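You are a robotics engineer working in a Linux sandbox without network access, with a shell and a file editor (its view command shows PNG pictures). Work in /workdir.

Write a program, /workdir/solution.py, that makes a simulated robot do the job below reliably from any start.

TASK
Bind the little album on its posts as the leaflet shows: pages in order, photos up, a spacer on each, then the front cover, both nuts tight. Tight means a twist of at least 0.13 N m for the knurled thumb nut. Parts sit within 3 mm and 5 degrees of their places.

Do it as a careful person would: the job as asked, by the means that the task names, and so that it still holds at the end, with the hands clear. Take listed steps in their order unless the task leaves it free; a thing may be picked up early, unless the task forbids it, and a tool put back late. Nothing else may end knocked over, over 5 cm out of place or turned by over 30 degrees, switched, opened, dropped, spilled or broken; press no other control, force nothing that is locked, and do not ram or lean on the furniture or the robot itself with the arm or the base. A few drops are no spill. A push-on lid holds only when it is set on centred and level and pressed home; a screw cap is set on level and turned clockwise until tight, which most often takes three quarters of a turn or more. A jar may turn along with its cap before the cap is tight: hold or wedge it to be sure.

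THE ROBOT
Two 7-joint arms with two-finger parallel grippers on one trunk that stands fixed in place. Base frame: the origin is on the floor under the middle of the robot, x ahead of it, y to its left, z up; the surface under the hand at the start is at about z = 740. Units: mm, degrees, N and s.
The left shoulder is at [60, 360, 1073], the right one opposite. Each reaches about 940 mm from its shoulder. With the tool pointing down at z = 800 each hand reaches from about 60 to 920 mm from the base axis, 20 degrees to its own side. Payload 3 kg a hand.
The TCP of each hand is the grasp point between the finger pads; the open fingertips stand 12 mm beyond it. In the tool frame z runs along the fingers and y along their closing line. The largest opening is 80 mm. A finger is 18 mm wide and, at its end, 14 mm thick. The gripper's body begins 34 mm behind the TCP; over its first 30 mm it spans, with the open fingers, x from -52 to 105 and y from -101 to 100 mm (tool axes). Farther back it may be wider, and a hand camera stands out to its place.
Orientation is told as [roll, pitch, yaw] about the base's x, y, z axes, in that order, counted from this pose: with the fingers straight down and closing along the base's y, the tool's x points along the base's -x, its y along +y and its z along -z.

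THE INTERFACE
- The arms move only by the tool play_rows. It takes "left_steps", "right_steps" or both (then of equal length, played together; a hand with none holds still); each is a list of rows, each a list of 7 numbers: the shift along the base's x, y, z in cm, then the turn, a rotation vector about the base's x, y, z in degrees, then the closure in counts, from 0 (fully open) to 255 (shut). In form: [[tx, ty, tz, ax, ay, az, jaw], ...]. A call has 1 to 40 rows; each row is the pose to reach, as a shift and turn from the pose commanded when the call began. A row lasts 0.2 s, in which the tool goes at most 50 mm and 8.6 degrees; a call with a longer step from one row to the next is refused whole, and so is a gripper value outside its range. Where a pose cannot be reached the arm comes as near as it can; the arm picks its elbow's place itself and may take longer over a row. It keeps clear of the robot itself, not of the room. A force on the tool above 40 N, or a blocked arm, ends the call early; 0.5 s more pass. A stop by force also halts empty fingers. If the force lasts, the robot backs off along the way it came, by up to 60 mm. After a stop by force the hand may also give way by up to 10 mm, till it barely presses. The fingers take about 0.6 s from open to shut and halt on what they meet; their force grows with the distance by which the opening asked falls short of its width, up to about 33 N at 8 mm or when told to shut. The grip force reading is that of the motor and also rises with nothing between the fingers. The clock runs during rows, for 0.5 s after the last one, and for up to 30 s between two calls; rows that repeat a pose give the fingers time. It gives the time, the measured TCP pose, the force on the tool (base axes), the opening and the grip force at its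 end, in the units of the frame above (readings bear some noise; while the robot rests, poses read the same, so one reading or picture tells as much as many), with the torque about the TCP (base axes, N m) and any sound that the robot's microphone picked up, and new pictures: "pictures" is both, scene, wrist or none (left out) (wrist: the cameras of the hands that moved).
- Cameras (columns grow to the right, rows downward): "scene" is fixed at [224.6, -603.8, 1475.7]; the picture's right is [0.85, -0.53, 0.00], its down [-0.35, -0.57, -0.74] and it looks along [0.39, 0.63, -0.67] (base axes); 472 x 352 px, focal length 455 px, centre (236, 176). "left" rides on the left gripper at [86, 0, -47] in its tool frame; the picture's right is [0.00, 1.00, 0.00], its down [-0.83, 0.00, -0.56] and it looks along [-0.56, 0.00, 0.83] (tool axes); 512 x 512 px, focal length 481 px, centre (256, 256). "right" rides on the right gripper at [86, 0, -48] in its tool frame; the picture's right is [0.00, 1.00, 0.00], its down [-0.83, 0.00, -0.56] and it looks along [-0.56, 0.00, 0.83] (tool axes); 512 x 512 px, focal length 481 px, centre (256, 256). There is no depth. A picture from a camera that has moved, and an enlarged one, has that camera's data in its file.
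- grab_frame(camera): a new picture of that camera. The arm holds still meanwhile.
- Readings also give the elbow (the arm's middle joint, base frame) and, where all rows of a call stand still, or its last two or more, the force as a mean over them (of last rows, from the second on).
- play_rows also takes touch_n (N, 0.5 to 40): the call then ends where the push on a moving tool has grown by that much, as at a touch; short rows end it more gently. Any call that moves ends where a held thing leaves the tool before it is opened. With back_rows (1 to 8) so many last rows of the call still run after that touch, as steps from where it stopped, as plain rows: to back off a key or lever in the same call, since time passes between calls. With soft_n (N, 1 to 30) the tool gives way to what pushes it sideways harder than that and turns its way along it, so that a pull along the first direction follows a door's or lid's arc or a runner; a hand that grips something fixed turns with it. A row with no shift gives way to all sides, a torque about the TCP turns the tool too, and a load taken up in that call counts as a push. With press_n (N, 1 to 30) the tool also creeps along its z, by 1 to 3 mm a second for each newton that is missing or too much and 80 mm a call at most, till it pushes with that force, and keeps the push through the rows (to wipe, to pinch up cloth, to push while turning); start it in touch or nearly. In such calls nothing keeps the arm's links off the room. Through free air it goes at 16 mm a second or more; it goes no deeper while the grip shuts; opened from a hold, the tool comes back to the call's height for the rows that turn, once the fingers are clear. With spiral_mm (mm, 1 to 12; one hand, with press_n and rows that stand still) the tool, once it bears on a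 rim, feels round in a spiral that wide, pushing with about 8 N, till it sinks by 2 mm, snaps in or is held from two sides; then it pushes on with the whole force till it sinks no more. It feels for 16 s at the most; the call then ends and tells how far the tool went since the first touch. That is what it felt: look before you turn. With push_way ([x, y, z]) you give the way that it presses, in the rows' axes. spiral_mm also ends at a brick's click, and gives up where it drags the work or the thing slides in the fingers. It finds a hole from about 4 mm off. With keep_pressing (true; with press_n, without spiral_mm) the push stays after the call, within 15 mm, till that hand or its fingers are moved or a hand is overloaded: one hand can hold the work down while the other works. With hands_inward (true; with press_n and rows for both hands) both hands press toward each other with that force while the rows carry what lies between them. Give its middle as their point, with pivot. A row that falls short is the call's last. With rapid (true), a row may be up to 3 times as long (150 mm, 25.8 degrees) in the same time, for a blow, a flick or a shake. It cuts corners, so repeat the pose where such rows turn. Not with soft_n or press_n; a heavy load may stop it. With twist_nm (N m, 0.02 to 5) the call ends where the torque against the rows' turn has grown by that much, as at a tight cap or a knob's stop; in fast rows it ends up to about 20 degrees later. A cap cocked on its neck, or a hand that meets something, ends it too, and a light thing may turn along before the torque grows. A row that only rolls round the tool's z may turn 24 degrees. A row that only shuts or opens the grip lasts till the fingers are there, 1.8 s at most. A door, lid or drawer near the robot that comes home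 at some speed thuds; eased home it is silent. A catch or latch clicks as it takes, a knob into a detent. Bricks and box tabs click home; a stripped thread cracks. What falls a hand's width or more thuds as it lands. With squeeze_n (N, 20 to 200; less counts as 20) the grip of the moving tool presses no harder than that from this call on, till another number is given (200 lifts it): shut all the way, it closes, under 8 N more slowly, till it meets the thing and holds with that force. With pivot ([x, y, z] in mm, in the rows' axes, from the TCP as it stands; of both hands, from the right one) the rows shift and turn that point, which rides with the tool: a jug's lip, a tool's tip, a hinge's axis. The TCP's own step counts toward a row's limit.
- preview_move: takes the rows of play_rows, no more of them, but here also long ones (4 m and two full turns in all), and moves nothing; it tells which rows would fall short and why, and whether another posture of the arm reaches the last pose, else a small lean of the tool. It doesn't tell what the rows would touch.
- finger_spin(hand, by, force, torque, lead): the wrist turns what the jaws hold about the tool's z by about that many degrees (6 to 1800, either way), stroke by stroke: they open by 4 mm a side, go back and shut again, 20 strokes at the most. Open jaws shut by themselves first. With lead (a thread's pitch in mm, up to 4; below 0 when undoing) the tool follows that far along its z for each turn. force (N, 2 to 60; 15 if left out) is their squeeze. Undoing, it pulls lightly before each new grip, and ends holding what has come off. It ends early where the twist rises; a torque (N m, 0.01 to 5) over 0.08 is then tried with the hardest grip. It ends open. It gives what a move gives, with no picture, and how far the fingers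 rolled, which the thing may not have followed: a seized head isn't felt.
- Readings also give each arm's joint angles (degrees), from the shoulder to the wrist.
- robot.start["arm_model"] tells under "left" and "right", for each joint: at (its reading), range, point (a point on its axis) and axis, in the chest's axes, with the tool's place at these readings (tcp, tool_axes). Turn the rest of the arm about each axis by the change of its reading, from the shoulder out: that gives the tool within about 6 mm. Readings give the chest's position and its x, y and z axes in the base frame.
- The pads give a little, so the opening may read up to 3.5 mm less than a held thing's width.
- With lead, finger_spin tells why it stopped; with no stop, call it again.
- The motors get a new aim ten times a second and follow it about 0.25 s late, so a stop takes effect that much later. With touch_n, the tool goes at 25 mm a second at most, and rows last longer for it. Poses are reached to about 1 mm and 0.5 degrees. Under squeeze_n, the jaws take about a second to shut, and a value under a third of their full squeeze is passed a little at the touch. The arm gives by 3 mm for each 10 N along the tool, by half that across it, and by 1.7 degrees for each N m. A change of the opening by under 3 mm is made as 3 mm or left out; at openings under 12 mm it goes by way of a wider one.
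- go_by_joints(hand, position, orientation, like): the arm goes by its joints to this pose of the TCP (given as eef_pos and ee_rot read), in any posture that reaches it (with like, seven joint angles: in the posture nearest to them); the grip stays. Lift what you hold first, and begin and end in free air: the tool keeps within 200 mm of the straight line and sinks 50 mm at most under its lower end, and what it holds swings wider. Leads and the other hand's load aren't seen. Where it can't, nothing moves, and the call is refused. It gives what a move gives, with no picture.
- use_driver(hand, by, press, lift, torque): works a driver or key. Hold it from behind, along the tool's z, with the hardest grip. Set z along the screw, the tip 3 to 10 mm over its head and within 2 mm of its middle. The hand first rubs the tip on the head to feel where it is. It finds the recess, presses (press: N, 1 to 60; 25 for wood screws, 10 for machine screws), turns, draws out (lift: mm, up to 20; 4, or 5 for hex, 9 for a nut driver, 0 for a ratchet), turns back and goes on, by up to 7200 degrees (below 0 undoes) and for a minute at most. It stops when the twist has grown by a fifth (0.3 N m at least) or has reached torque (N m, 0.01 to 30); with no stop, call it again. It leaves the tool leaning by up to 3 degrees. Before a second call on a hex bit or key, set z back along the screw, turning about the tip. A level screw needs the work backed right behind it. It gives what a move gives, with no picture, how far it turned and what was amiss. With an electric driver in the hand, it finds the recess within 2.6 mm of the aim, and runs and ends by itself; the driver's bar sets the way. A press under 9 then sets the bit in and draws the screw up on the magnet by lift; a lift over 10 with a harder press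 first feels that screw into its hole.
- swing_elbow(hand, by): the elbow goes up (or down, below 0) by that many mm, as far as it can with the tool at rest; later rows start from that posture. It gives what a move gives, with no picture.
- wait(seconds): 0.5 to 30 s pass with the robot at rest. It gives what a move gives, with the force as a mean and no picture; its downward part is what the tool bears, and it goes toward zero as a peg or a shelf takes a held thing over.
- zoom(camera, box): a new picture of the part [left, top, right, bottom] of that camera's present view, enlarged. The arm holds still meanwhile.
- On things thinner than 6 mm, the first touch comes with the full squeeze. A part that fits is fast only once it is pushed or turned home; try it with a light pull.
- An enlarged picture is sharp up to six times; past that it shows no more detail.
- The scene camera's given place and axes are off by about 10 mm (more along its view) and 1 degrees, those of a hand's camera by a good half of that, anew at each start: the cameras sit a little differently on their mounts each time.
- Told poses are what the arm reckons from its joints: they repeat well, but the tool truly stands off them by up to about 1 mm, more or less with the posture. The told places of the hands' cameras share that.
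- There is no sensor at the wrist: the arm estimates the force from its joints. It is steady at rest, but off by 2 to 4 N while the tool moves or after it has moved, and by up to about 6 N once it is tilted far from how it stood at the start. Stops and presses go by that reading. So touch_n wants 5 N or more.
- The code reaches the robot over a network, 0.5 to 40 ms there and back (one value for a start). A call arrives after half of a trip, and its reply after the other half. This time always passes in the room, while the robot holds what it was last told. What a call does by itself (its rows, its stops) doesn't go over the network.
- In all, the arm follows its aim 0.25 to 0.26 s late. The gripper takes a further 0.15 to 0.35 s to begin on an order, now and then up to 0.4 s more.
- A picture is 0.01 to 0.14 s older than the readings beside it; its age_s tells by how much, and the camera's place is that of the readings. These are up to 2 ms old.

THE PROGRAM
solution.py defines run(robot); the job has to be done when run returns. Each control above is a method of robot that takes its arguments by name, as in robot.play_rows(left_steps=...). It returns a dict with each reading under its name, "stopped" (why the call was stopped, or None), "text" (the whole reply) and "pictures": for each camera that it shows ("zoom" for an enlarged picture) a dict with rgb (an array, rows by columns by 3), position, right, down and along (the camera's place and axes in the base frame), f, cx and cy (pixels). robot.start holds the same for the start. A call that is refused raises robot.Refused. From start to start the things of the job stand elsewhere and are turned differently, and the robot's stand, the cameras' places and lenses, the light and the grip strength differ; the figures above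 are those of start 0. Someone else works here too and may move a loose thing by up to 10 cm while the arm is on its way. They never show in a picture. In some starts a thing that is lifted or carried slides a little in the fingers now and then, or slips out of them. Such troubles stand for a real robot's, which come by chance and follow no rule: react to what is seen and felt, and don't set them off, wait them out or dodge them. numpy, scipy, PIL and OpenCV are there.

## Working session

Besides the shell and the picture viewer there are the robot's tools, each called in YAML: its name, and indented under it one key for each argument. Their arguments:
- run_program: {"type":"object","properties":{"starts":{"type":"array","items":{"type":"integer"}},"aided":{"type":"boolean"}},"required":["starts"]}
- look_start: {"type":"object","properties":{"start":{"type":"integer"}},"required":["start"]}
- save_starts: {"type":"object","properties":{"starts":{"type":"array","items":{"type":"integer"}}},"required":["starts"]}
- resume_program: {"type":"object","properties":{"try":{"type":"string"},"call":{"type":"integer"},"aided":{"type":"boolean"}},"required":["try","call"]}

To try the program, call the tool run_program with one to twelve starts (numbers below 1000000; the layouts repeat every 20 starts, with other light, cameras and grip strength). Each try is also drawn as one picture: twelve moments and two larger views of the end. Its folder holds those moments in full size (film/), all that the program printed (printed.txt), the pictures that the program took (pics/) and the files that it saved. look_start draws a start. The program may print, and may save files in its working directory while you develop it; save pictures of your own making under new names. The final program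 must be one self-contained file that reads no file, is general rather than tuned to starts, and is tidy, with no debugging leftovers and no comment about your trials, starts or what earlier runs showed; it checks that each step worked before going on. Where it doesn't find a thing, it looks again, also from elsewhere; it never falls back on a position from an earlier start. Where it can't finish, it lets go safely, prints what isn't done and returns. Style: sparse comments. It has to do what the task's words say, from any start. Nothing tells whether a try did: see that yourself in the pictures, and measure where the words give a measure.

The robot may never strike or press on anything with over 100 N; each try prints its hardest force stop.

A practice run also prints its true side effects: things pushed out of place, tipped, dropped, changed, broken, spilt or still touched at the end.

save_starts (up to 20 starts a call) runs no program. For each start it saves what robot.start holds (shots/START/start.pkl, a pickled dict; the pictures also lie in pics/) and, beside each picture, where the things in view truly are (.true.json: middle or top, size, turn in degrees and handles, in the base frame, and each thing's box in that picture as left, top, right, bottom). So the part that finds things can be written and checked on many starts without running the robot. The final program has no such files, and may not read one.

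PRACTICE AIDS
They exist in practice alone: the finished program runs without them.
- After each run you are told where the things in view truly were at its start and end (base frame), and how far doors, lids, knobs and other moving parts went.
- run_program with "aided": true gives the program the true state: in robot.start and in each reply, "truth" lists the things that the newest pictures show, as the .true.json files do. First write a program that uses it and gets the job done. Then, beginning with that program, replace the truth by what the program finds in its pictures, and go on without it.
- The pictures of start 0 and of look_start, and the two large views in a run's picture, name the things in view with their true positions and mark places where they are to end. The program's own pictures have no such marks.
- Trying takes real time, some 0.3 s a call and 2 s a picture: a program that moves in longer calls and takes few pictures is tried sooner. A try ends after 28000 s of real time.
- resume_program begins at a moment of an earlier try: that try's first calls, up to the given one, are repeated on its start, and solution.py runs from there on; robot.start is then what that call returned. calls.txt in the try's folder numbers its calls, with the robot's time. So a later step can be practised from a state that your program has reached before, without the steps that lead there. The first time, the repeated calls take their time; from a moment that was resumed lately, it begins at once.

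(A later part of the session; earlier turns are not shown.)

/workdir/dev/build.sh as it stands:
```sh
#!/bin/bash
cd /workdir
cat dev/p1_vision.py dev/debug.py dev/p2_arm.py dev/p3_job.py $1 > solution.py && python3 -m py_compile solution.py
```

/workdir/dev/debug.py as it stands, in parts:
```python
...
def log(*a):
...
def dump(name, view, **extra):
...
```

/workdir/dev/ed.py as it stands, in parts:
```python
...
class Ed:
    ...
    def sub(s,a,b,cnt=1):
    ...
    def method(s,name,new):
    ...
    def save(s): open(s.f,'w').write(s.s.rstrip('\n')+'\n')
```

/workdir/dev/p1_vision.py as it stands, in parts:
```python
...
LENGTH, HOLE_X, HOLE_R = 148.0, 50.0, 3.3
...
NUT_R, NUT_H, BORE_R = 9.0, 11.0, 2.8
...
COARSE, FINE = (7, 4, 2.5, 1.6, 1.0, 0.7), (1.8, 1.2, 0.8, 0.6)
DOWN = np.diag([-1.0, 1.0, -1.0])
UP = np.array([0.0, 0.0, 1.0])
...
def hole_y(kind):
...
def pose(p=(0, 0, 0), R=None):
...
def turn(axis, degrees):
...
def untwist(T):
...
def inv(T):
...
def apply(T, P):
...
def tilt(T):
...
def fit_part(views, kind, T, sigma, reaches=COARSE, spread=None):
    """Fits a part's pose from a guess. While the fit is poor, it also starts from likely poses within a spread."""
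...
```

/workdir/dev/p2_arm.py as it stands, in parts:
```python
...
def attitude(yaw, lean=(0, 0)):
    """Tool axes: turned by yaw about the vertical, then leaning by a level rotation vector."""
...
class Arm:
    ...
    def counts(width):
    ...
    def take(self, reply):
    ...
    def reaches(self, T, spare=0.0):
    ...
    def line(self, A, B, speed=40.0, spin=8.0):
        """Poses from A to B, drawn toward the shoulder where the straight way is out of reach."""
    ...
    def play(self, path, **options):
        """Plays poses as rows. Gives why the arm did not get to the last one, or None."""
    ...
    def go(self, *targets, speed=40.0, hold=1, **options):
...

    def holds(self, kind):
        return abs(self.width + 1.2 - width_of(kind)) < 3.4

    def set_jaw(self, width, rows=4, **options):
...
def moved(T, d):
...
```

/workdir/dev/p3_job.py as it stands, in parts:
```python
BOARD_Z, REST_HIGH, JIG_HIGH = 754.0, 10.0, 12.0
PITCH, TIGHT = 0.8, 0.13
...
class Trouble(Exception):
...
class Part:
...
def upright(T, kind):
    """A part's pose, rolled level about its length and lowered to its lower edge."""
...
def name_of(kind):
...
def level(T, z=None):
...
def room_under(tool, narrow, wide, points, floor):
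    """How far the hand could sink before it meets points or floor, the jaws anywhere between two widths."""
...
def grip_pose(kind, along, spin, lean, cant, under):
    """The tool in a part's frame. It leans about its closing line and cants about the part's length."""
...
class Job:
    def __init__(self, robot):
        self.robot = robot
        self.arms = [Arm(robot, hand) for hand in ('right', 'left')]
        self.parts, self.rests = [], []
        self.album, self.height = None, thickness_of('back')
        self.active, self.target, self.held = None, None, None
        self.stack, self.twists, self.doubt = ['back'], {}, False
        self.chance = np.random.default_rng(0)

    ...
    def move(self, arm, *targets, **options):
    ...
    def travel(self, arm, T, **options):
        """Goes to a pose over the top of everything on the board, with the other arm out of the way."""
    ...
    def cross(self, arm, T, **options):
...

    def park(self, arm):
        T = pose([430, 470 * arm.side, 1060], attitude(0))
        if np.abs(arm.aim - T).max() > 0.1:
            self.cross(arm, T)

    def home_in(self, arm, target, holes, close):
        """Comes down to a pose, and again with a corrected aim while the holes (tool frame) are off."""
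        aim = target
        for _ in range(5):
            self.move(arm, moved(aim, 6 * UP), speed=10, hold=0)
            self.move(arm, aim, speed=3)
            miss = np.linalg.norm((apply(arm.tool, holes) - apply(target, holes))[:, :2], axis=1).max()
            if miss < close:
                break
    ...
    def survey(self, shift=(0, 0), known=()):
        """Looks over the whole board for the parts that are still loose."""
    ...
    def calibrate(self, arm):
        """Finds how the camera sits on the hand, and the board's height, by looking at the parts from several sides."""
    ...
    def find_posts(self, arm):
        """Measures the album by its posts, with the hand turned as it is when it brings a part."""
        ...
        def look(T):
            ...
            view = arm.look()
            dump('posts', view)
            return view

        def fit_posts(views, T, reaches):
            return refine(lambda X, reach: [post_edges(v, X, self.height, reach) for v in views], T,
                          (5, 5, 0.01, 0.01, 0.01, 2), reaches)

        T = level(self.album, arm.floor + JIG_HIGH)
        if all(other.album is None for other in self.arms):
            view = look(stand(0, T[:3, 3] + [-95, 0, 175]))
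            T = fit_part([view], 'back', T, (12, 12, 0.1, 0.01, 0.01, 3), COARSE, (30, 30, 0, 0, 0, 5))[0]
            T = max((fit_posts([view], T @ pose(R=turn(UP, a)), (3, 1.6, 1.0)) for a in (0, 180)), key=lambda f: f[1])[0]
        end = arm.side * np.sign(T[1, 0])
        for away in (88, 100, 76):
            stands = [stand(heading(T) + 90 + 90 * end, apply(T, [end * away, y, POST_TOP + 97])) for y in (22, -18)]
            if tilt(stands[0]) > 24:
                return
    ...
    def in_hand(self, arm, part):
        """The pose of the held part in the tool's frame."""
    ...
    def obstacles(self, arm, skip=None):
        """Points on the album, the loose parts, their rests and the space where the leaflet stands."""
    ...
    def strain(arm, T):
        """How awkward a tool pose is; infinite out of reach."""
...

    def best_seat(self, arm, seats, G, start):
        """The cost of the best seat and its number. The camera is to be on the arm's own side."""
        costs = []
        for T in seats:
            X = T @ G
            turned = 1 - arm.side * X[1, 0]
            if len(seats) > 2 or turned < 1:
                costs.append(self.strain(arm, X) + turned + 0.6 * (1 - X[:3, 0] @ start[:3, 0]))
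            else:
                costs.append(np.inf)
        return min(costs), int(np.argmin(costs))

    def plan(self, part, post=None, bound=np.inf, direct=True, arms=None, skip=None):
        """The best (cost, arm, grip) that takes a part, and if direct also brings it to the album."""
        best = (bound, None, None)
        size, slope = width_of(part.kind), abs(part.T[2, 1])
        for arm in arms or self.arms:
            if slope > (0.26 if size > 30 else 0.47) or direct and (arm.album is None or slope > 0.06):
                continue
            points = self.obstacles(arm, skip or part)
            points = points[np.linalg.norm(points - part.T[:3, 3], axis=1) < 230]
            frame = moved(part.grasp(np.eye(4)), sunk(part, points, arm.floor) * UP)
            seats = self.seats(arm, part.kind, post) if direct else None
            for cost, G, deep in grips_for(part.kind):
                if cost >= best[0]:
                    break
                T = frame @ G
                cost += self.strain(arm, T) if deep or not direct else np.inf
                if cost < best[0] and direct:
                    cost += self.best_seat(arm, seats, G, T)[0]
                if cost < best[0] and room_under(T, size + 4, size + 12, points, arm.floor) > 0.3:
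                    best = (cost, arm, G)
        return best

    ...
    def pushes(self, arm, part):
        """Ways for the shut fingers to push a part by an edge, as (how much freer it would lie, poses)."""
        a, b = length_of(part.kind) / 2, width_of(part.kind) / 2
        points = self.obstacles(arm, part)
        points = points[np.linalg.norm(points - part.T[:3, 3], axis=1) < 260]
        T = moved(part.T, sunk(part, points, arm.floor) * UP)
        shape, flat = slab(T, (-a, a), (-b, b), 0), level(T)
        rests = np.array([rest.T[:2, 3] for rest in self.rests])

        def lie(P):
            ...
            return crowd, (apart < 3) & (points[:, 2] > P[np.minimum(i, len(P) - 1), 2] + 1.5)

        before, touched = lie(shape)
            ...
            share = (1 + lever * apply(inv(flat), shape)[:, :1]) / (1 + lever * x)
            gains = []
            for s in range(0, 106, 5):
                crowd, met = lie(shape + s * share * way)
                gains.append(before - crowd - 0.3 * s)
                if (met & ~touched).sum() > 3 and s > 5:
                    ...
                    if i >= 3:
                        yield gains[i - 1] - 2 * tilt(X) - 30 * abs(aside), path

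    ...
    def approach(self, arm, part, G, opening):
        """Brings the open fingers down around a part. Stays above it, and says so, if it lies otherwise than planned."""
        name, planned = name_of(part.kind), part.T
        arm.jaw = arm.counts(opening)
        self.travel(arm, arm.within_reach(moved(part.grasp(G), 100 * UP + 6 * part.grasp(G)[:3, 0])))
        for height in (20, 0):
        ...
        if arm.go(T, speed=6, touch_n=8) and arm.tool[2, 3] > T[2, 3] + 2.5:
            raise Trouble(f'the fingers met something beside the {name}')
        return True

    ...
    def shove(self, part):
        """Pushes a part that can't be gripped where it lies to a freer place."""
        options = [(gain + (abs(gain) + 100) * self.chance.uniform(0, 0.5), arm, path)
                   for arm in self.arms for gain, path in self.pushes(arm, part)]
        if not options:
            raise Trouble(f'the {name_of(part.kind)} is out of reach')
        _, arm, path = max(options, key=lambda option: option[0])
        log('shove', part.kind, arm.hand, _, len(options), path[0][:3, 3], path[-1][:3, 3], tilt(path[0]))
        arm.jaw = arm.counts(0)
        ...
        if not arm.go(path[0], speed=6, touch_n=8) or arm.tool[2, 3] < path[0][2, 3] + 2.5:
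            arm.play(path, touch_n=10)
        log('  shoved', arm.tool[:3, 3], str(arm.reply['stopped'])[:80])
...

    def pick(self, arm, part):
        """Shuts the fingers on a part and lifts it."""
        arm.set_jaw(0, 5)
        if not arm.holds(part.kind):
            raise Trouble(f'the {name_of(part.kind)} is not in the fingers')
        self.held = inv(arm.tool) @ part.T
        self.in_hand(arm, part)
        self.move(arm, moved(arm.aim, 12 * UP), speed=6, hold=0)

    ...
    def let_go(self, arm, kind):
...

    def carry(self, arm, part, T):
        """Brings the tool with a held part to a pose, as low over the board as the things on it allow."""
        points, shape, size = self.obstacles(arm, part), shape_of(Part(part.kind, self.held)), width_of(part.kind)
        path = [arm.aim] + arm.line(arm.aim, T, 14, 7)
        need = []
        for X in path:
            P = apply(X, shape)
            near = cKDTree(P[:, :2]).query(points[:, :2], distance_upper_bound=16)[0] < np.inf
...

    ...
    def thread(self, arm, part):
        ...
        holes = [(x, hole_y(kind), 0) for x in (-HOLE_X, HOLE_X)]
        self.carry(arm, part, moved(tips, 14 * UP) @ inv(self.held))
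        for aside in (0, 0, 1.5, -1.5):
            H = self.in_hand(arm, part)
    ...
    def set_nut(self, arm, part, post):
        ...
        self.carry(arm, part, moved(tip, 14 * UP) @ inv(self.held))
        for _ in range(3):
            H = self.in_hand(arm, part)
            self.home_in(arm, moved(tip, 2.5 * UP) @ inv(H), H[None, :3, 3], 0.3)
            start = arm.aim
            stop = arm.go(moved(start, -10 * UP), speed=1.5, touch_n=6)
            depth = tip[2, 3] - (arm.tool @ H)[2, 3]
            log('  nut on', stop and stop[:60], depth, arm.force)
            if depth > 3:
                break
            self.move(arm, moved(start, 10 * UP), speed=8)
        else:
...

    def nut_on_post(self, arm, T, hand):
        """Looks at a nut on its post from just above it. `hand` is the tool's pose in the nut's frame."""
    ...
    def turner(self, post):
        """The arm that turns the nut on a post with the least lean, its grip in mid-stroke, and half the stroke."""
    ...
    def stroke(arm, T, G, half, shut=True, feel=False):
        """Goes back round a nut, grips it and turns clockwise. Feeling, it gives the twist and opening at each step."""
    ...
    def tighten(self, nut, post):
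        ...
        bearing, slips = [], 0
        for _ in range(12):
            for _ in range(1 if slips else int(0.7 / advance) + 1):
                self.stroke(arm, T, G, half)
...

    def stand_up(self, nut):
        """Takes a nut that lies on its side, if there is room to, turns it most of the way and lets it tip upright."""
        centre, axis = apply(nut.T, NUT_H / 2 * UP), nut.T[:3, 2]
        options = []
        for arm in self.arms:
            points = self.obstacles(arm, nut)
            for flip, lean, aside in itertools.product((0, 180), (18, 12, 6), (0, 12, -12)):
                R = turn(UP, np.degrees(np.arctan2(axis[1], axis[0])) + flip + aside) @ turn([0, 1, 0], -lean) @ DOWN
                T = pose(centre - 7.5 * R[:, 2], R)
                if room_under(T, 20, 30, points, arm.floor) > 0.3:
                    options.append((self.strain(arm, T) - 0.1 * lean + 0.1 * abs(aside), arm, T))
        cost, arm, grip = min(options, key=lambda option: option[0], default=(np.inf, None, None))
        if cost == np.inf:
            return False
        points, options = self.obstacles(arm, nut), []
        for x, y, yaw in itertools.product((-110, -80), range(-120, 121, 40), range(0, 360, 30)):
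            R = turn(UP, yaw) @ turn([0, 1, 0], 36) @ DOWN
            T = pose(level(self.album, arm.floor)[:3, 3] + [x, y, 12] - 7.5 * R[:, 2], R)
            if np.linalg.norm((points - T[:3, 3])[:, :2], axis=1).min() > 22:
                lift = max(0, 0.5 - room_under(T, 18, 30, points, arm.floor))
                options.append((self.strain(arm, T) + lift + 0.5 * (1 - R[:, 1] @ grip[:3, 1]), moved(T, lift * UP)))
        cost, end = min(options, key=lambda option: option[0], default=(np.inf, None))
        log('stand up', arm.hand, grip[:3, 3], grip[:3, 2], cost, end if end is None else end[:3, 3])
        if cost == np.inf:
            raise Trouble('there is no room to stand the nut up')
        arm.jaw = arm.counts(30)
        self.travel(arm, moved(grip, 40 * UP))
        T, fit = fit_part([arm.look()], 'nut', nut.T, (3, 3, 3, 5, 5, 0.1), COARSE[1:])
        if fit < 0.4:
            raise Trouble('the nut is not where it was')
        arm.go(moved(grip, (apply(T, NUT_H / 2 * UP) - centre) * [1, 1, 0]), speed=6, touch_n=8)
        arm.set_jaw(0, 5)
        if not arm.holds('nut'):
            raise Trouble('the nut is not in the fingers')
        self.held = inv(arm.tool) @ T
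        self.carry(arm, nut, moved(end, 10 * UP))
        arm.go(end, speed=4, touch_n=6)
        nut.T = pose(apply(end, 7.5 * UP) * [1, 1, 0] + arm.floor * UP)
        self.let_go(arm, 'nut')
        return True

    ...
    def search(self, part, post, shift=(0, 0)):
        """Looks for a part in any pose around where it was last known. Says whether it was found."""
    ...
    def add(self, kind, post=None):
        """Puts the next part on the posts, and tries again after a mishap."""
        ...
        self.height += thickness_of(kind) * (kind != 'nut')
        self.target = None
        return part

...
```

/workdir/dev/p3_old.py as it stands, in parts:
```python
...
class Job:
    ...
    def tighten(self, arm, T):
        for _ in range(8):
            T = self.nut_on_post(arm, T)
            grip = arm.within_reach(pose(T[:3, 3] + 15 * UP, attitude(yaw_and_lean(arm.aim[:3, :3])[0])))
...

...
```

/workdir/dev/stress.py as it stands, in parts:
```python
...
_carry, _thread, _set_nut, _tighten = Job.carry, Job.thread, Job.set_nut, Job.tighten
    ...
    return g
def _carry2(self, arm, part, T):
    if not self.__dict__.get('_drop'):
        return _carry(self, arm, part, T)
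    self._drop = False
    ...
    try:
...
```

```bash
cd /workdir; sed -n 330,570p dev/p1_vision.py
```

```text
def nut_edges(view, T, reach):
    P, N, along = nut_outline(apply(inv(T), view.eye))
    uv, n, s, colours, within, ok = profiles(view, T, P, N, along, reach)
    if reach > 2:
        ok &= np.hypot(P[:, 0], P[:, 1]) > 2 * BORE_R
    brass = colours @ np.float32([0.6, 0.4, -1.0])
    g = colour_end(brass, within, 4) * (np.roll(likeness(colours, 'nut'), 5, 1) > 0.2)
    uv = uv + n * (s[0] + 0.5 * peak(g, g.argmax(1)))[:, None]
    return Edges(view, P, uv, n, np.ones(len(P)), ok, g.max(1) > 5)


def part_edges(view, kind, T, reach):
    """Far off, the part's edge is where its colour ends; near, a clear step at or before that place."""
    if kind == 'nut':
        return nut_edges(view, T, reach)
    P, N, hole, photo = outline(kind)
    eye = apply(inv(T), view.eye)
    # the colour of pages and spacers goes on down their sides; that of the covers doesn't
    facing = (((eye - P) * N).sum(1) > 0) & ~hole & (kind.split()[0] not in ('cover', 'back'))
    P = np.where((facing & ~photo)[:, None], P * [1, 1, 0] + 0.3 * UP, P)
    uv, n, s, colours, within, ok = profiles(view, T, P, N, np.cross(N, UP), reach)
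    zoom = view.f / np.maximum(view.depth(apply(T, P)), 20)
    ok &= ~photo | (~facing & (zoom > 3))
    if kind in PAGES:
        bare = 3 - PHOTO * (eye[1] + 26) / max(eye[2] - 7, 1)
        ok &= (P[:, 1] > -28.9) | (np.abs(P[:, 0]) > 70) | (bare * zoom > 6) | (zoom <= 3)
    like = likeness(colours, kind)
    if reach > 2:
        like[photo] = 1 - like[photo]
        g = colour_end(like, within, 9)
        i = g.argmax(1)
        ok &= ~hole & ~(photo & (N[:, 1] < 0))
        good = g.max(1) > 0.35
    else:
        light = colours[photo].min(2)
        like[photo] = light > 0.7 * light.max(1, keepdims=True)
        g = np.linalg.norm(slope(colours), axis=2)
        g[photo] *= slope(light) < 0
        top = (g >= np.roll(g, 1, 1)) & (g > np.roll(g, -1, 1)) & within & (np.roll(like, 5, 1) > 0.25)
        top[facing] &= (np.roll(like, -4, 1) < 0.8 * np.roll(like, 5, 1))[facing]
        strong = top & (g > np.maximum(0.4 * (g * top).max(1, keepdims=True), 7.0))
        i = np.where(facing, (g * strong).argmax(1), strong.argmax(1))
        good = strong.any(1)
    uv = uv + n * (s[0] + 0.5 * peak(g, i))[:, None]
    edges = Edges(view, P, uv, n, np.where(facing, 0.4, 1.0), ok, good)
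    edges.lengthwise = np.abs(N[ok, 0]) > 0.45
    return edges


def solve(residuals, prior, sigma, scale, rounds=6):
    """Robust Gauss-Newton from zero. residuals(x) gives pixels and weights; x is drawn toward prior."""
    x = np.zeros(len(sigma))
    for _ in range(rounds):
        r, w = residuals(x)
        J = np.column_stack([(residuals(x + 1e-3 * e)[0] - r) * 1e3 for e in np.eye(len(x))])
        w = w / (1 + (r / scale) ** 2) ** 2 / 2.0 ** 2
        H = J.T @ (J * w[:, None]) + np.diag(1 / sigma ** 2)
        x = x - np.linalg.solve(H, J.T @ (w * r) + (x - prior) / sigma ** 2)
    return x, np.sqrt(np.diag(np.linalg.inv(H)))


def stack_up(edges, T):
    return np.concatenate([e.misfit(T) for e in edges]), np.concatenate([e.w for e in edges])


def refine(measure, T0, sigma, reaches, least=30):
    """Fits a pose to the edges that measure(T, reach) finds. Gives the pose and the share of edges that fit."""
    T, sigma = T0, np.array(sigma, float)
    for reach in reaches:
        edges = measure(T, reach)
        zoom = np.mean([e.view.f / max(e.view.depth(T[:3, 3]), 50) for e in edges])
        if sum(len(e.P) for e in edges) >= 8:
            T = T @ twist(solve(lambda v: stack_up(edges, T @ twist(v)), untwist(inv(T) @ T0), sigma,
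                                max(1.2, 0.7 * reach * zoom))[0])
    fits = np.concatenate([e.found for e in edges])
    fits[fits.copy()] = np.abs(stack_up(edges, T)[0]) < max(1.0, 0.3 * zoom)
    lengthwise = np.concatenate([e.lengthwise for e in edges])
    share = fits.sum() / max(least, len(fits))
    return T, min(share, 0.25 + fits[lengthwise].mean()) if lengthwise.any() else share


@functools.cache
def probes(kind):
    """Points on and around a part's top face, in groups, and what its colour counts in each group."""
    a, b = length_of(kind) / 2, width_of(kind) / 2
    x, y = np.random.default_rng(0).uniform(-1, 1, (2, 20000)) * [[a + 13], [b + 13]]
    bare, marked, ring = stencil(kind, x, y)
    ends = (np.abs(x) > a - 10) & (np.abs(y) < b)
    groups = [(bare, 0.7), (bare & ends, 0.3), (ring, -0.7), (ring & ends, -0.3), (marked, -0.4)]
    picks = [(np.flatnonzero(mask)[:int(110 * abs(weight))], weight) for mask, weight in groups if mask.any()]
    i = np.concatenate([i for i, _ in picks])
    member = np.repeat(np.eye(len(picks)), [len(i) for i, _ in picks], 0)
    z = NUT_H / 2 if kind == 'nut' else thickness_of(kind)
    return np.c_[x[i], y[i], np.full(len(i), z)], member, np.array([weight for _, weight in picks])


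@functools.lru_cache(10)
def colour_map(view, kind):
    return cv2.GaussianBlur(likeness(view.img, kind), (0, 0), 2)


def hunt(views, kind, T, spread, count=1500, most=8):
    """Likely poses of a part within a spread (mm and degrees) of a guess, by its colour alone, as (score, pose)."""
    P, member, weights = probes(kind)
    corners = np.array([(x, y, 0) for x in (-1, 1) for y in (-1, 1)]) * [length_of(kind) / 2, width_of(kind) / 2, 0]
    likes = [colour_map(view, kind) for view in views]
    rng, spread = np.random.default_rng(0), np.array(spread, float)

    def axes(v):
        return (Rotation.from_rotvec(v[:, 3:] * [0, 0, 1], degrees=True) *
                Rotation.from_rotvec(v[:, 3:] * [1, 1, 0], degrees=True)).as_matrix()

    def placed(v, points):
        return apply(T, points @ axes(v).transpose(0, 2, 1) + v[:, None, :3])

    def rate(v):
        X, (middle, over), scores, facing = placed(v, P), placed(v, np.outer((0, 1), UP)).swapaxes(0, 1), [], []
        for view, like in zip(views, likes):
            uv = view.px(X)
            seen = view.shows(uv, X)
            ij = np.clip(uv, 0, view.size - 1).astype(int)
            doubt = 0.12 * member.sum(0)
            share = ((like[ij[..., 1], ij[..., 0]] * seen) @ member + 0.3 * doubt) / (seen @ member + doubt)
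            scores.append(share @ weights)
            facing.append(np.clip(((over - middle) * unit(view.eye - middle)).sum(1), 0.15, 0.7) ** 2)
        return np.average(scores, 0, facing)

    def leaders(v, score, n, apart):
        C, left, kept = placed(v, corners), score.copy(), []
        while len(kept) < n and left.max() > -9:
            kept.append(left.argmax())
            left[np.linalg.norm(C - C[kept[-1]], axis=2).max(1) < apart] = -9
        return kept

    v = rng.uniform(-1, 1, (count, 6)) * spread
    for step in (10, 6, 4, 2, 0):
        score = np.concatenate([rate(v[i:i + 1000]) for i in range(0, len(v), 1000)])
        kept = leaders(v, score, 40 if step else most, max(step, 6))
        v, score = v[kept], score[kept]
        if step:
            v = np.r_[v, np.clip(np.repeat(v, 25, 0) + rng.normal(size=(25 * len(v), 6)) * np.minimum(0.7 * step, spread), -spread, spread)]
    return [(s, T @ pose(x[:3], R)) for s, x, R in zip(score, v, axes(v))]


def quads(view, kind):
    """Poses of a flat part that fit the four corners of one of the biggest patches of its colour."""
    patches = cv2.morphologyEx(np.uint8(likeness(view.img, kind) > 0.5), cv2.MORPH_OPEN, np.ones((3, 3)))
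    corners = np.array([(1, 1, 0), (1, -1, 0), (-1, -1, 0), (-1, 1, 0)]) * [LENGTH / 2, width_of(kind) / 2, 0]
    lens = np.array([[view.f, 0, view.c[0]], [0, view.f, view.c[1]], [0, 0, 1]])
    hulls = map(cv2.convexHull, cv2.findContours(patches, cv2.RETR_EXTERNAL, cv2.CHAIN_APPROX_SIMPLE)[0])
    for hull in sorted((h for h in hulls if len(h) > 3 and cv2.contourArea(h) > 800), key=cv2.contourArea)[-3:]:
        uv = cv2.approxPolyN(np.float32(hull), 4).reshape(4, 2).astype(float)
        for first in (0, 1):
            for r, t, miss in zip(*cv2.solvePnPGeneric(corners, np.roll(uv, first, 0), lens, None, flags=cv2.SOLVEPNP_IPPE)[1:]):
                if miss < 8:
                    T = view.T @ pose(t.ravel(), cv2.Rodrigues(r)[0])
                    yield T @ pose(R=turn([1, 0, 0], 180 * (T[2, 2] < 0)))


def fit_part(views, kind, T, sigma, reaches=COARSE, spread=None):
    """Fits a part's pose from a guess. While the fit is poor, it also starts from likely poses within a spread."""
    def fit(start, steps):
        return refine(lambda X, reach: [part_edges(view, kind, X, reach) for view in views], start, sigma, steps,
                      15 if kind == 'nut' else 30)

    best = fit(T, reaches)
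    for _, start in hunt(views, kind, T, spread) if spread and best[1] < 0.7 else ():
        other = fit(start, COARSE[1:])
        if other[1] > best[1] + 0.05:
            best = other
        if best[1] > 0.7:
            break
    return best


def fit_held(view, kind, H):
    """Fits a part in the fingers. It is taken to have slid along its length only where the picture clearly says so."""
    T = view.tool @ H
    if kind == 'nut':
        sigma, reaches, spread = np.array([0.6, 0.6, 2, 3, 3, 0.1]), (4, 2.5, 1.5, 1.0), (8, 8, 6, 0, 0, 0)
    else:
        roll = np.degrees(np.arcsin(abs(H[2, 1])))
        sigma, reaches, spread = np.array([0.5, 1, 3, 0.7 + 0.2 * roll, 4, 0.3]), (1.8,) + FINE, (35, 0.5, 9, 1 + roll, 25, 0.5)
    still = fit_part([view], kind, T, sigma, reaches)
    slid = fit_part([view], kind, T, sigma + [5, 0, 0, 0, 0, 0], reaches, spread)
    return slid if slid[1] > still[1] + 0.1 else still


def post_edges(view, T, low, reach):
    """The middle lines of both posts above height `low` of the album."""
    P = np.array([(x, hole_y('back'), z) for x in (-HOLE_X, HOLE_X) for z in np.arange(low + 1.5, POST_TOP - 2, 0.7)])
    side = unit(np.cross(UP, P - apply(inv(T), view.eye)))
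    uv, n, s, colours, within, ok = profiles(view, T, P, side, np.tile(UP, (len(P), 1)), reach + POST_R + 0.5)
    r = 2 * np.abs(((view.px(apply(T, P + POST_R * side)) - uv) * n).sum(1))
    g = np.minimum(np.linalg.norm(slope(colours), axis=2), 60) * within
    brass = likeness(colours, 'nut')
    k = np.arange(len(s))
    score = np.zeros_like(g)
    for i in np.flatnonzero(ok):
        a, b = np.interp(k - r[i], k, g[i]), np.interp(k + r[i], k, g[i])
        score[i] = (np.sqrt(a * b) + 0.15 * (a + b)) * uniform_filter1d(brass[i], 2 * int(r[i]) + 1)
    uv = uv + n * (s[0] + 0.5 * peak(score, score.argmax(1)))[:, None]
    return Edges(view, P, uv, n, np.ones(len(P)), ok, score.max(1) > 6)


def page_order(view, foot):
    """The pages in the order of the leaflet's steps. A step shows its new page, with its photos, in full colour."""
    uv = np.stack(np.meshgrid(*[np.arange(n) for n in view.size]), -1)
    ray = np.dstack([(uv - view.c) / view.f, np.ones(uv.shape[:2])]) @ view.T[:3, :3].T
    across, high = ray[..., 1] / ray[..., 0], ray[..., 2] / ray[..., 0]
    free = (view.eye[2] + high * (foot[0] - view.eye[0]) > foot[2]) & (view.free > 0)
    c = chroma(view.img) + [-0.05, 0.1]

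    def glow(tint, spread):
        along = np.maximum(c @ unit(tint), 0)
        off = np.linalg.norm(c - along[..., None] * unit(tint), axis=2) / (along + 1e-3)
        full = np.minimum(along / np.linalg.norm(tint), 1) ** 3 * np.exp(-(off / spread) ** 2)
        return cv2.GaussianBlur((full * free).astype(np.float32), (0, 0), 11)

    photos = glow((-0.7, 0.55), 0.35)
    places = {}
    for kind in PAGES:
        score = np.sqrt(glow(TINT[kind], 0.22) * photos)
        for _, _, at in places.values():
            score[np.linalg.norm(uv - at, axis=2) < 50] = 0
        i = np.unravel_index(score.argmax(), score.shape)
        log('  leaflet', kind, score.max(), score[np.linalg.norm(uv - uv[i], axis=2) > 45].max(), high[i])
        if score.max() < max(0.004, 1.3 * score[np.linalg.norm(uv - uv[i], axis=2) > 45].max()):
            return None
        places[kind] = across[i], np.arctan(high[i]), uv[i]
    heights = np.sort([place[1] for place in places.values()])
    split = heights[np.diff(heights).argmax()]
    return sorted(PAGES, key=lambda kind: (places[kind][1] <= split, -places[kind][0]))
```

```bash
cd /workdir; cp dev/p3_job.py dev/p3_v6.py; cp dev/p2_arm.py dev/p2_v6.py; cat dev/x2.py | head -60; grep -h "nut on" runs/02[34]_*/log.txt | sed 's/\[[0-9]*\]//g' | awk '{print}' | head -50
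```

```text
def run(robot):
    job = Job(robot)
    arm = job.arms[0]
    def true(name, near):
        r = robot.grab_frame(camera=arm.hand)
        return min(((q['centre'], q.get('yaw'), q.get('tilt')) for q in r['truth'] if name in q['name']), key=lambda q: np.linalg.norm(np.array(q[0]) - near), default=None)
    for kind, p0, spot in (('spacer', [515, 30, 764], [553, -360]), ('teal', [535, -180, 764], [553, -360])):
        t, w = thickness_of(kind), width_of(kind)
        arm.jaw = arm.counts(0)
        X = pose([*spot, 754 + TIPS], attitude(0))
        job.travel(arm, moved(X, 20 * UP))
        arm.go(moved(X, -8 * UP), speed=1, touch_n=6)
        floor = arm.tool[2, 3] - TIPS - 0.4
        print('floor', floor)
        P = pose(p0, turn(UP, -90)); G = grip_pose(kind, 0, 180, 0, 0, 2)
        arm.jaw = arm.counts(w + 12)
        job.travel(arm, moved(P @ G, 30 * UP)); arm.go(P @ G, speed=6); arm.set_jaw(0, 5)
        P0, G0 = P, G
        P = pose([*spot, floor], turn(UP, -180))
        job.travel(arm, moved(P @ G, 30 * UP)); arm.go(moved(P @ G, 3 * UP), speed=4, touch_n=6); job.let_go(arm, kind)
        for along, lean, under in ((0, 0, -0.6), (0, 12, -0.6), (50, 12, -0.6), (0, 26, -0.6), (50, 26, -0.6), (50, 36, -0.6), (0, 36, -0.6), (-50, -18, -0.6), (50, 26, -1.3), (50, 36, 0.2)):
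            q = true(kind, np.array([*spot, floor]))
            P = pose([q[0][0], q[0][1], floor], turn(UP, 180 + (q[1] + 90) % 180 - 90))
            G = grip_pose(kind, along, 180, lean, 0, under)
            lift = -room_under(P @ G, w, w, np.zeros((0, 3)), floor) - under
            T = moved(P @ G, lift * UP)
            arm.jaw = arm.counts(w + 12)
            job.move(arm, moved(T, 30 * UP)); s = arm.go(T, speed=6, touch_n=8); off = arm.tool[2, 3] - T[2, 3]; arm.set_jaw(0, 5); w0 = arm.width
            s2 = arm.go(moved(T, 40 * UP), moved(T, [0, 40, 40]), moved(T, 40 * UP), speed=14)
            print(kind, along, lean, under, 'lift %.1f off %.1f' % (lift, off), s and s[:40], w0, arm.width, s2 and s2[:60], true(kind, np.array([*spot, floor + 40])))
            arm.go(moved(T, 1 * UP), speed=4, touch_n=6); job.let_go(arm, kind)
        arm.jaw = arm.counts(w + 12)
        G = grip_pose(kind, 0, 180, 0, 0, -0.6)
        job.travel(arm, moved(P @ G, 30 * UP)); arm.go(P @ G, speed=6, touch_n=8); arm.set_jaw(0, 5)
        job.travel(arm, moved(P0 @ G, 30 * UP)); arm.go(moved(P0 @ G, 1 * UP), speed=4, touch_n=6); job.let_go(arm, kind)
  nut on None 4.37 [0.7 1.9 5.5]
  nut on None 4.38 [0.6 1.4 4.9]
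  nut on stopped in row 9 (right hand): the force on the tool changed 4.85 [ 0.3 -1.6  0. ]
  nut on stopped in row 10 (right hand): the force on the tool change 4.39 [-0.7  0.4  0.8]
  nut on stopped in row 9 (left hand): the force on the tool changed  4.58 [-1.8  0.6  3. ]
  nut on stopped in row 9 (right hand): the force on the tool changed 4.08 [-1.5  0.8 -0.5]
  nut on None 4.53 [0.4 3.7 5.5]
  nut on stopped in row 7 (right hand): the force on the tool changed 4.47 [3.5 5.4 0.7]
  nut on stopped in row 9 (left hand): the force on the tool changed  4.32 [-0.1 -0.9 -0.2]
  nut on stopped in row 5 (right hand): the force on the tool changed -2.35 [-0.4 -1.3  1.1]
  nut on stopped in row 4 (right hand): the force on the tool changed -2.53 [-0.7  0.7  2.2]
  nut on stopped in row 5 (right hand): the force on the tool changed -2.68 [ 0.1 -0.6  3.1]
  nut on stopped in row 4 (right hand): the force on the tool changed -2.25 [-0.1 -0.4  3. ]
  nut on stopped in row 5 (right hand): the force on the tool changed -4.51 [-1.4 -0.4  2.6]
  nut on stopped in row 5 (right hand): the force on the tool changed -2.61 [-0.5 -0.8  1.7]
  nut on stopped in row 4 (right hand): the force on the tool changed -2.29 [ 1.2 -0.7  2.9]
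  nut on stopped in row 4 (right hand): the force on the tool changed -2.37 [ 0.5 -1.6  2.4]
  nut on stopped in row 4 (right hand): the force on the tool changed -2.15 [ 0.  -1.5  2.3]
  nut on stopped in row 4 (right hand): the force on the tool changed -2.47 [ 0.8 -0.7  3.4]
  nut on stopped in row 4 (right hand): the force on the tool changed -2.39 [ 0.  -2.3  3.3]
  nut on stopped in row 4 (right hand): the force on the tool changed -2.48 [-0.4 -1.   1.1]
  nut on stopped in row 4 (right hand): the force on the tool changed -2.33 [-1.8 -1.6  1.5]
  nut on stopped in row 7 (right hand): the force on the tool changed 2.06 [-1.6 -2.1  2.6]
  nut on stopped in row 4 (right hand): the force on the tool changed -1.74 [-0.6 -1.7 -0.2]
  nut on stopped in row 4 (right hand): the force on the tool changed -2.08 [ 1.2 -2.4  0. ]
  nut on stopped in row 4 (right hand): the force on the tool changed -1.91 [-1.  -1.9 -0.5]
  nut on stopped in row 4 (right hand): the force on the tool changed -1.82 [-1.3 -1.8 -2.1]
  nut on stopped in row 10 (left hand): the force on the tool changed 4.17 [ 0.6  1.2 -0.9]
  nut on stopped in row 10 (right hand): the force on the tool change 4.41 [1.4 0.8 2.1]
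  nut on stopped in row 9 (left hand): the force on the tool changed  4.06 [ 0.5 -0.8  2.2]
  nut on stopped in row 9 (left hand): the force on the tool changed  4.19 [ 0.1 -0.5  2.4]
  nut on None 4.71 [-0.8  0.8  1.9]
  nut on None 4.23 [ 1.3 -1.4  4.4]
```

```bash
cd /workdir; cat > /tmp/e1.py <<'EOF'
import sys; sys.path.insert(0,'dev')
from ed import Ed
e=Ed('p2_arm.py')
e.sub('''    def holds(self, kind):''','''    def unwind(self):
        """Goes back to a posture like that of the start, with the hand staying where it is, pointing down."""
        with contextlib.suppress(self.robot.Refused):
            self.take(self.robot.go_by_joints(hand=self.hand, position=(self.aim[:3, 3] - self.shift).tolist(),
                                              orientation=[0, 0, 0], like=self.robot.start[self.hand + '_joint angles']))
            log('  unwound', self.joints, untwist(inv(self.aim) @ self.tool), self.reply['stopped'])
            if self.reply['stopped']:
                self.aim = self.tool

    def holds(self, kind):''')
e.save()
e=Ed('p3_job.py')
e.method('park','''
    def park(self, arm):
        T = pose([430, 470 * arm.side, 1060], attitude(0))
        if np.abs(arm.aim - T).max() > 0.1:
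            self.cross(arm, T)
        if abs(arm.joints[0]) > 30 and np.abs(arm.aim - T).max() < 0.1:
            arm.unwind()

    def freshen(self, arm):
        """The hand's told place is less true once the arm has wound far from the posture it was calibrated in."""
        if abs(arm.joints[0]) > 60:
            self.park(arm)
''')
e.sub('''        T = level(self.album, arm.floor + JIG_HIGH)
        if all(''','''        self.freshen(arm)
        T = level(self.album, arm.floor + JIG_HIGH)
        if all(''')
e.sub('''        name, planned = name_of(part.kind), part.T
''','''        name, planned = name_of(part.kind), part.T
        self.freshen(arm)
''')
e.sub("self.stack, self.twists, self.doubt = ['back'], {}, False","self.stack, self.twists, self.futile, self.doubt = ['back'], {}, [], False")
e.sub('''    def best_seat(self''','''    def repeats(self, T):
        """How often a grip or push at this pose has been tried in vain on the present part."""
        return sum(np.linalg.norm((X - T)[:3, 3]) < 12 and np.trace(X[:3, :3].T @ T[:3, :3]) > 2.85 for X in self.futile)

    def best_seat(self''')
e.sub("cost += self.strain(arm, T) if deep or not direct else np.inf","cost += self.strain(arm, T) + 5 * self.repeats(T) if deep or not direct else np.inf")
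e.sub('''            raise Trouble(f'the fingers met something beside the {name}')''','''            self.futile.append(T)
            raise Trouble(f'the fingers met something beside the {name}')''')
e.sub('''        if not arm.holds(part.kind):
            raise Trouble(f'the {name_of(part.kind)} is not in the fingers')
        self.held = inv(arm.tool) @ part.T''','''        if not arm.holds(part.kind):
            self.futile.append(arm.aim)
            raise Trouble(f'the {name_of(part.kind)} is not in the fingers')
        self.held = inv(arm.tool) @ part.T''')
e.sub('''        """Ways for the shut fingers to push a part by an edge, as (how much freer it would lie, poses)."""''',
      '''        """Ways for the shut fingers to push a part by an edge, as (how much freer it would lie, poses, the push)."""''')
e.sub('''            gains = []
            for s in range(0, 106, 5):''','''            push = pose(edge, turn(UP, np.degrees(np.arctan2(way[1], way[0]))))
            gains, tried = [], self.repeats(push)
            for s in range(0, 106, 5):''')
e.sub("gains.append(before - crowd - 0.3 * s)","gains.append((before - crowd) * 0.3 ** tried - 40 * tried - 0.3 * s)")
e.sub("yield gains[i - 1] - 2 * tilt(X) - 30 * abs(aside), path","yield gains[i - 1] - 2 * tilt(X) - 30 * abs(aside), path, push")
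e.sub('''self.chance.uniform(0, 0.5), arm, path)
                   for arm in self.arms for gain, path in self.pushes(arm, part)]''','''self.chance.uniform(0, 0.3), arm, path, push)
                   for arm in self.arms for gain, path, push in self.pushes(arm, part)]''')
e.sub('''        _, arm, path = max(options, key=lambda option: option[0])
''','''        _, arm, path, push = max(options, key=lambda option: option[0])
        self.futile.append(push)
''')
e.sub("            arm.play(path, touch_n=10)","            arm.go(*path, speed=3, touch_n=10)")
e.sub('''    def carry(self, arm, part, T):
        """Brings the tool with a held part to a pose, as low over the board as the things on it allow."""''',
'''    def carry(self, arm, part, T, via=()):
        """Brings the tool with a held part to a pose, as low over the board as the things on it allow."""''')
e.sub('''        path = [arm.aim] + arm.line(arm.aim, T, 14, 7)
''','''        path = [arm.aim]
        for X in (*via, T):
            path += arm.line(path[-1], X, 14, 7)
''')
e.sub('''        self.carry(arm, part, moved(tips, 14 * UP) @ inv(self.held))
        for aside''','''        # The way keeps off the narrow strip behind the album, from which a fallen part is hard to get back.
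        x, y, _ = apply(inv(arm.album), (arm.aim @ self.held)[:3, 3])
        via = [pose(apply(arm.album, [k, (hole_y(kind) - hole_y('back')) / 2, 0]), seat[:3, :3]) @ inv(self.held)
               for k in (np.copysign(110, x), 0)]
        roundabout = y > 0 and abs(x) > 110 and all(arm.reaches(moved(X, z * UP)) for X in via for z in (0, 66))
        self.carry(arm, part, moved(tips, 14 * UP) @ inv(self.held), via * roundabout)
        for aside''')
e.sub('''        for _ in range(3):
            H = self.in_hand(arm, part)
            self.home_in(arm, moved(tip, 2.5 * UP) @ inv(H), H[None, :3, 3], 0.3)
            start = arm.aim
            stop = arm.go(moved(start, -10 * UP), speed=1.5, touch_n=6)
            depth = tip[2, 3] - (arm.tool @ H)[2, 3]
            log('  nut on', stop and stop[:60], depth, arm.force)
            if depth > 3:
                break
''','''        for grope in (False, True, True):
            H = self.in_hand(arm, part)
            self.home_in(arm, moved(tip, 2.5 * UP) @ inv(H), H[None, :3, 3], 0.3)
            start = arm.aim
            stop = arm.go(moved(start, -10 * UP), speed=1.5, touch_n=6)
            log('  nut on', stop and stop[:60], (tip - arm.tool @ H)[2, 3], arm.force)
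            if grope and (tip - arm.tool @ H)[2, 3] < 1.8:
                arm.play([arm.aim] * 3, press_n=8, spiral_mm=4, push_way=[0, 0, -1])
                arm.aim = arm.tool
                log('  groped', (tip - arm.tool @ H)[:3, 3], arm.force, arm.reply['text'][-400:])
            if (tip - arm.tool @ H)[2, 3] > 1.8:
                break
''')
e.method('stand_up','''
    def stand_up(self, nut):
        """Takes a nut that lies on its side to a free spot. Where the grip allows, it is turned till it tips upright."""
        centre, bearing = apply(nut.T, NUT_H / 2 * UP), np.degrees(np.arctan2(nut.T[1, 2], nut.T[0, 2]))
        options = []
        for arm in self.arms:
            points = self.obstacles(arm, nut)
            for yaw, lean, aside in itertools.product(range(0, 360, 90), (-18, -12, -6, 0, 12, 24, 36), (0, 12, -12)):
                R = turn(UP, bearing + yaw + aside) @ turn([0, 1, 0], lean) @ DOWN
                T, size = pose(centre - 8.5 * R[:, 2], R), NUT_H if yaw % 180 else 2 * NUT_R
                swing = 0 if yaw % 180 or 0 <= lean < 24 else 36 - lean if lean < 0 else -20 - lean
                if room_under(T, size + 2, size + 12, points, arm.floor) > 0.3:
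                    cost = self.strain(arm, T) + 5 * self.repeats(T) + 0.1 * (abs(aside) - abs(swing)) + 0.06 * max(0, lean)
                    options.append((cost, arm, T, size, lean + swing))
        cost, arm, grip, size, lean = min(options, key=lambda option: option[0], default=[np.inf] * 5)
        if cost > 8:
            return False
        self.futile.append(grip)
        points, options = self.obstacles(arm, nut), []
        for x, y, yaw in itertools.product((-110, -80), range(-120, 121, 40), range(0, 360, 30)):
            R = turn(UP, yaw) @ turn([0, 1, 0], lean) @ DOWN
            T = pose(level(self.album, arm.floor)[:3, 3] + [x, y, 12] - 8.5 * R[:, 2], R)
            clear = np.linalg.norm((points - T[:3, 3])[:, :2], axis=1).min()
            if clear > 22:
                lift = max(0, 0.5 - room_under(T, size, size + 12, points, arm.floor))
                cost = self.strain(arm, T) + lift + 0.5 * (1 - R[:, 1] @ grip[:3, 1]) - 0.05 * min(clear, 45)
                options.append((cost, moved(T, lift * UP)))
        cost, end = min(options, key=lambda option: option[0], default=(np.inf, None))
        log('stand up', arm.hand, grip[:3, 3], grip[:3, 2], size, lean, cost, end if end is None else end[:3, 3])
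        if cost == np.inf:
            raise Trouble('there is no room to stand the nut up')
        self.freshen(arm)
        arm.jaw = arm.counts(size + 12)
        self.travel(arm, moved(grip, 40 * UP))
        view = arm.look()
        dump('lying', view, T=nut.T)
        T, fit = fit_part([view], 'nut', nut.T, (3, 3, 3, 5, 5, 0.1), COARSE[1:])
        log('  lying', untwist(inv(nut.T) @ T), fit)
        if fit < 0.4:
            raise Trouble('the nut is not where it was')
        arm.go(moved(grip, (apply(T, NUT_H / 2 * UP) - centre) * [1, 1, 0]), speed=6, touch_n=8)
        arm.set_jaw(0, 5)
        if arm.width < NUT_H - 4:
            raise Trouble('the nut is not in the fingers')
        self.held = inv(arm.tool) @ T
        self.carry(arm, nut, moved(end, 10 * UP))
        arm.go(end, speed=4, touch_n=6)
        nut.T = pose(apply(end, 8.5 * UP) * [1, 1, 0] + arm.floor * UP)
        self.let_go(arm, 'nut')
        return True
''')
e.sub("        for _ in range(12):\n            parts =","        for _ in range(8):\n            parts =")
e.sub("        self.target = None\n        return part","        self.target, self.futile = None, []\n        return part")
e.save()
e=Ed('stress.py')
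e.sub("def _carry2(self, arm, part, T):","def _carry2(self, arm, part, *T):")
e.sub("_carry(self, arm, part, T)","_carry(self, arm, part, *T)",2)
e.save()
EOF
python3 /tmp/e1.py
cat > dev/x3.py <<'EOF'

def run(robot):
    job = Job(robot)
    job.survey()
    near, far = sorted(job.arms, key=lambda arm: np.linalg.norm(arm.shoulder - job.album[:3, 3]))
    for arm in job.arms:
        job.calibrate(arm)
    job.survey()
    job.rests = [Part(part.kind, level(part.T, near.floor + REST_HIGH)) for part in job.parts if part.kind != 'nut']
    for arm in (near, far):
        job.find_posts(arm)
    def nuts(tag):
        r = robot.grab_frame(camera=job.active.hand)
        log(tag, [{k: v for k, v in q.items() if k != 'box'} for q in r.get('truth', []) if 'nut' in q['name']])
    job.height = 42.0
    rng = np.random.default_rng(int(job.album[0, 3] * 100))
    for post in (-HOLE_X, HOLE_X):
        nut = min((p for p in job.parts if p.kind == 'nut'), key=lambda p: p.T[0, 3])
        job.target = nut
        arm = near
        G = grip_pose('nut', 0, -30 * arm.side, -22, 0, -3)
        job.approach(arm, nut, G, 30); job.pick(arm, nut)
        R = turn(UP, -30 * arm.side) @ turn([0, 1, 0], 42) @ DOWN
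        X = pose(nut.T[:3, 3] + [-15, 0, 19], R)
        lift = max(0, 1 - room_under(X, 18, 30, job.obstacles(arm, nut), arm.floor))
        job.move(arm, moved(arm.aim, 50 * UP), moved(X, 60 * UP), moved(X, (10 + lift) * UP))
        arm.go(moved(X, lift * UP), speed=4, touch_n=6)
        job.let_go(arm, 'nut'); nuts('laid %.1f' % lift)
        job.search(nut, post)
        if post > 0:
            for a in job.arms:
                if a.album is not None:
                    a.album = moved(a.album, [1.6, -1.2, 0])
        try:
            job.add('nut', post)
        except Trouble as t:
            log('FAIL', t)
        nuts('end')
    job.park(job.active)
    for arm in job.arms:
        job.travel(arm, pose([430, 470 * arm.side, 1060], attitude(0)))
        log(arm.hand, arm.joints)
        arm.unwind()
_tighten = Job.tighten
def _t(self, nut, post):
    arm, G, half = self.turner(post)
    advance, end = PITCH * half / 180, pose(R=turn(UP, -half)) @ G
    T = pose(np.r_[apply(arm.album, [post, hole_y('back'), 0])[:2], nut.T[2, 3]])
    T = self.nut_on_post(arm, T, end)
    for _ in range(8):
        self.stroke(arm, T, G, half); T = moved(T, -advance * UP)
    T = self.nut_on_post(arm, T, end)
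    self.let_go(arm, 'nut')
Job.tighten = _t
EOF
dev/build.sh dev/x3.py
```

```text
(no output)
```

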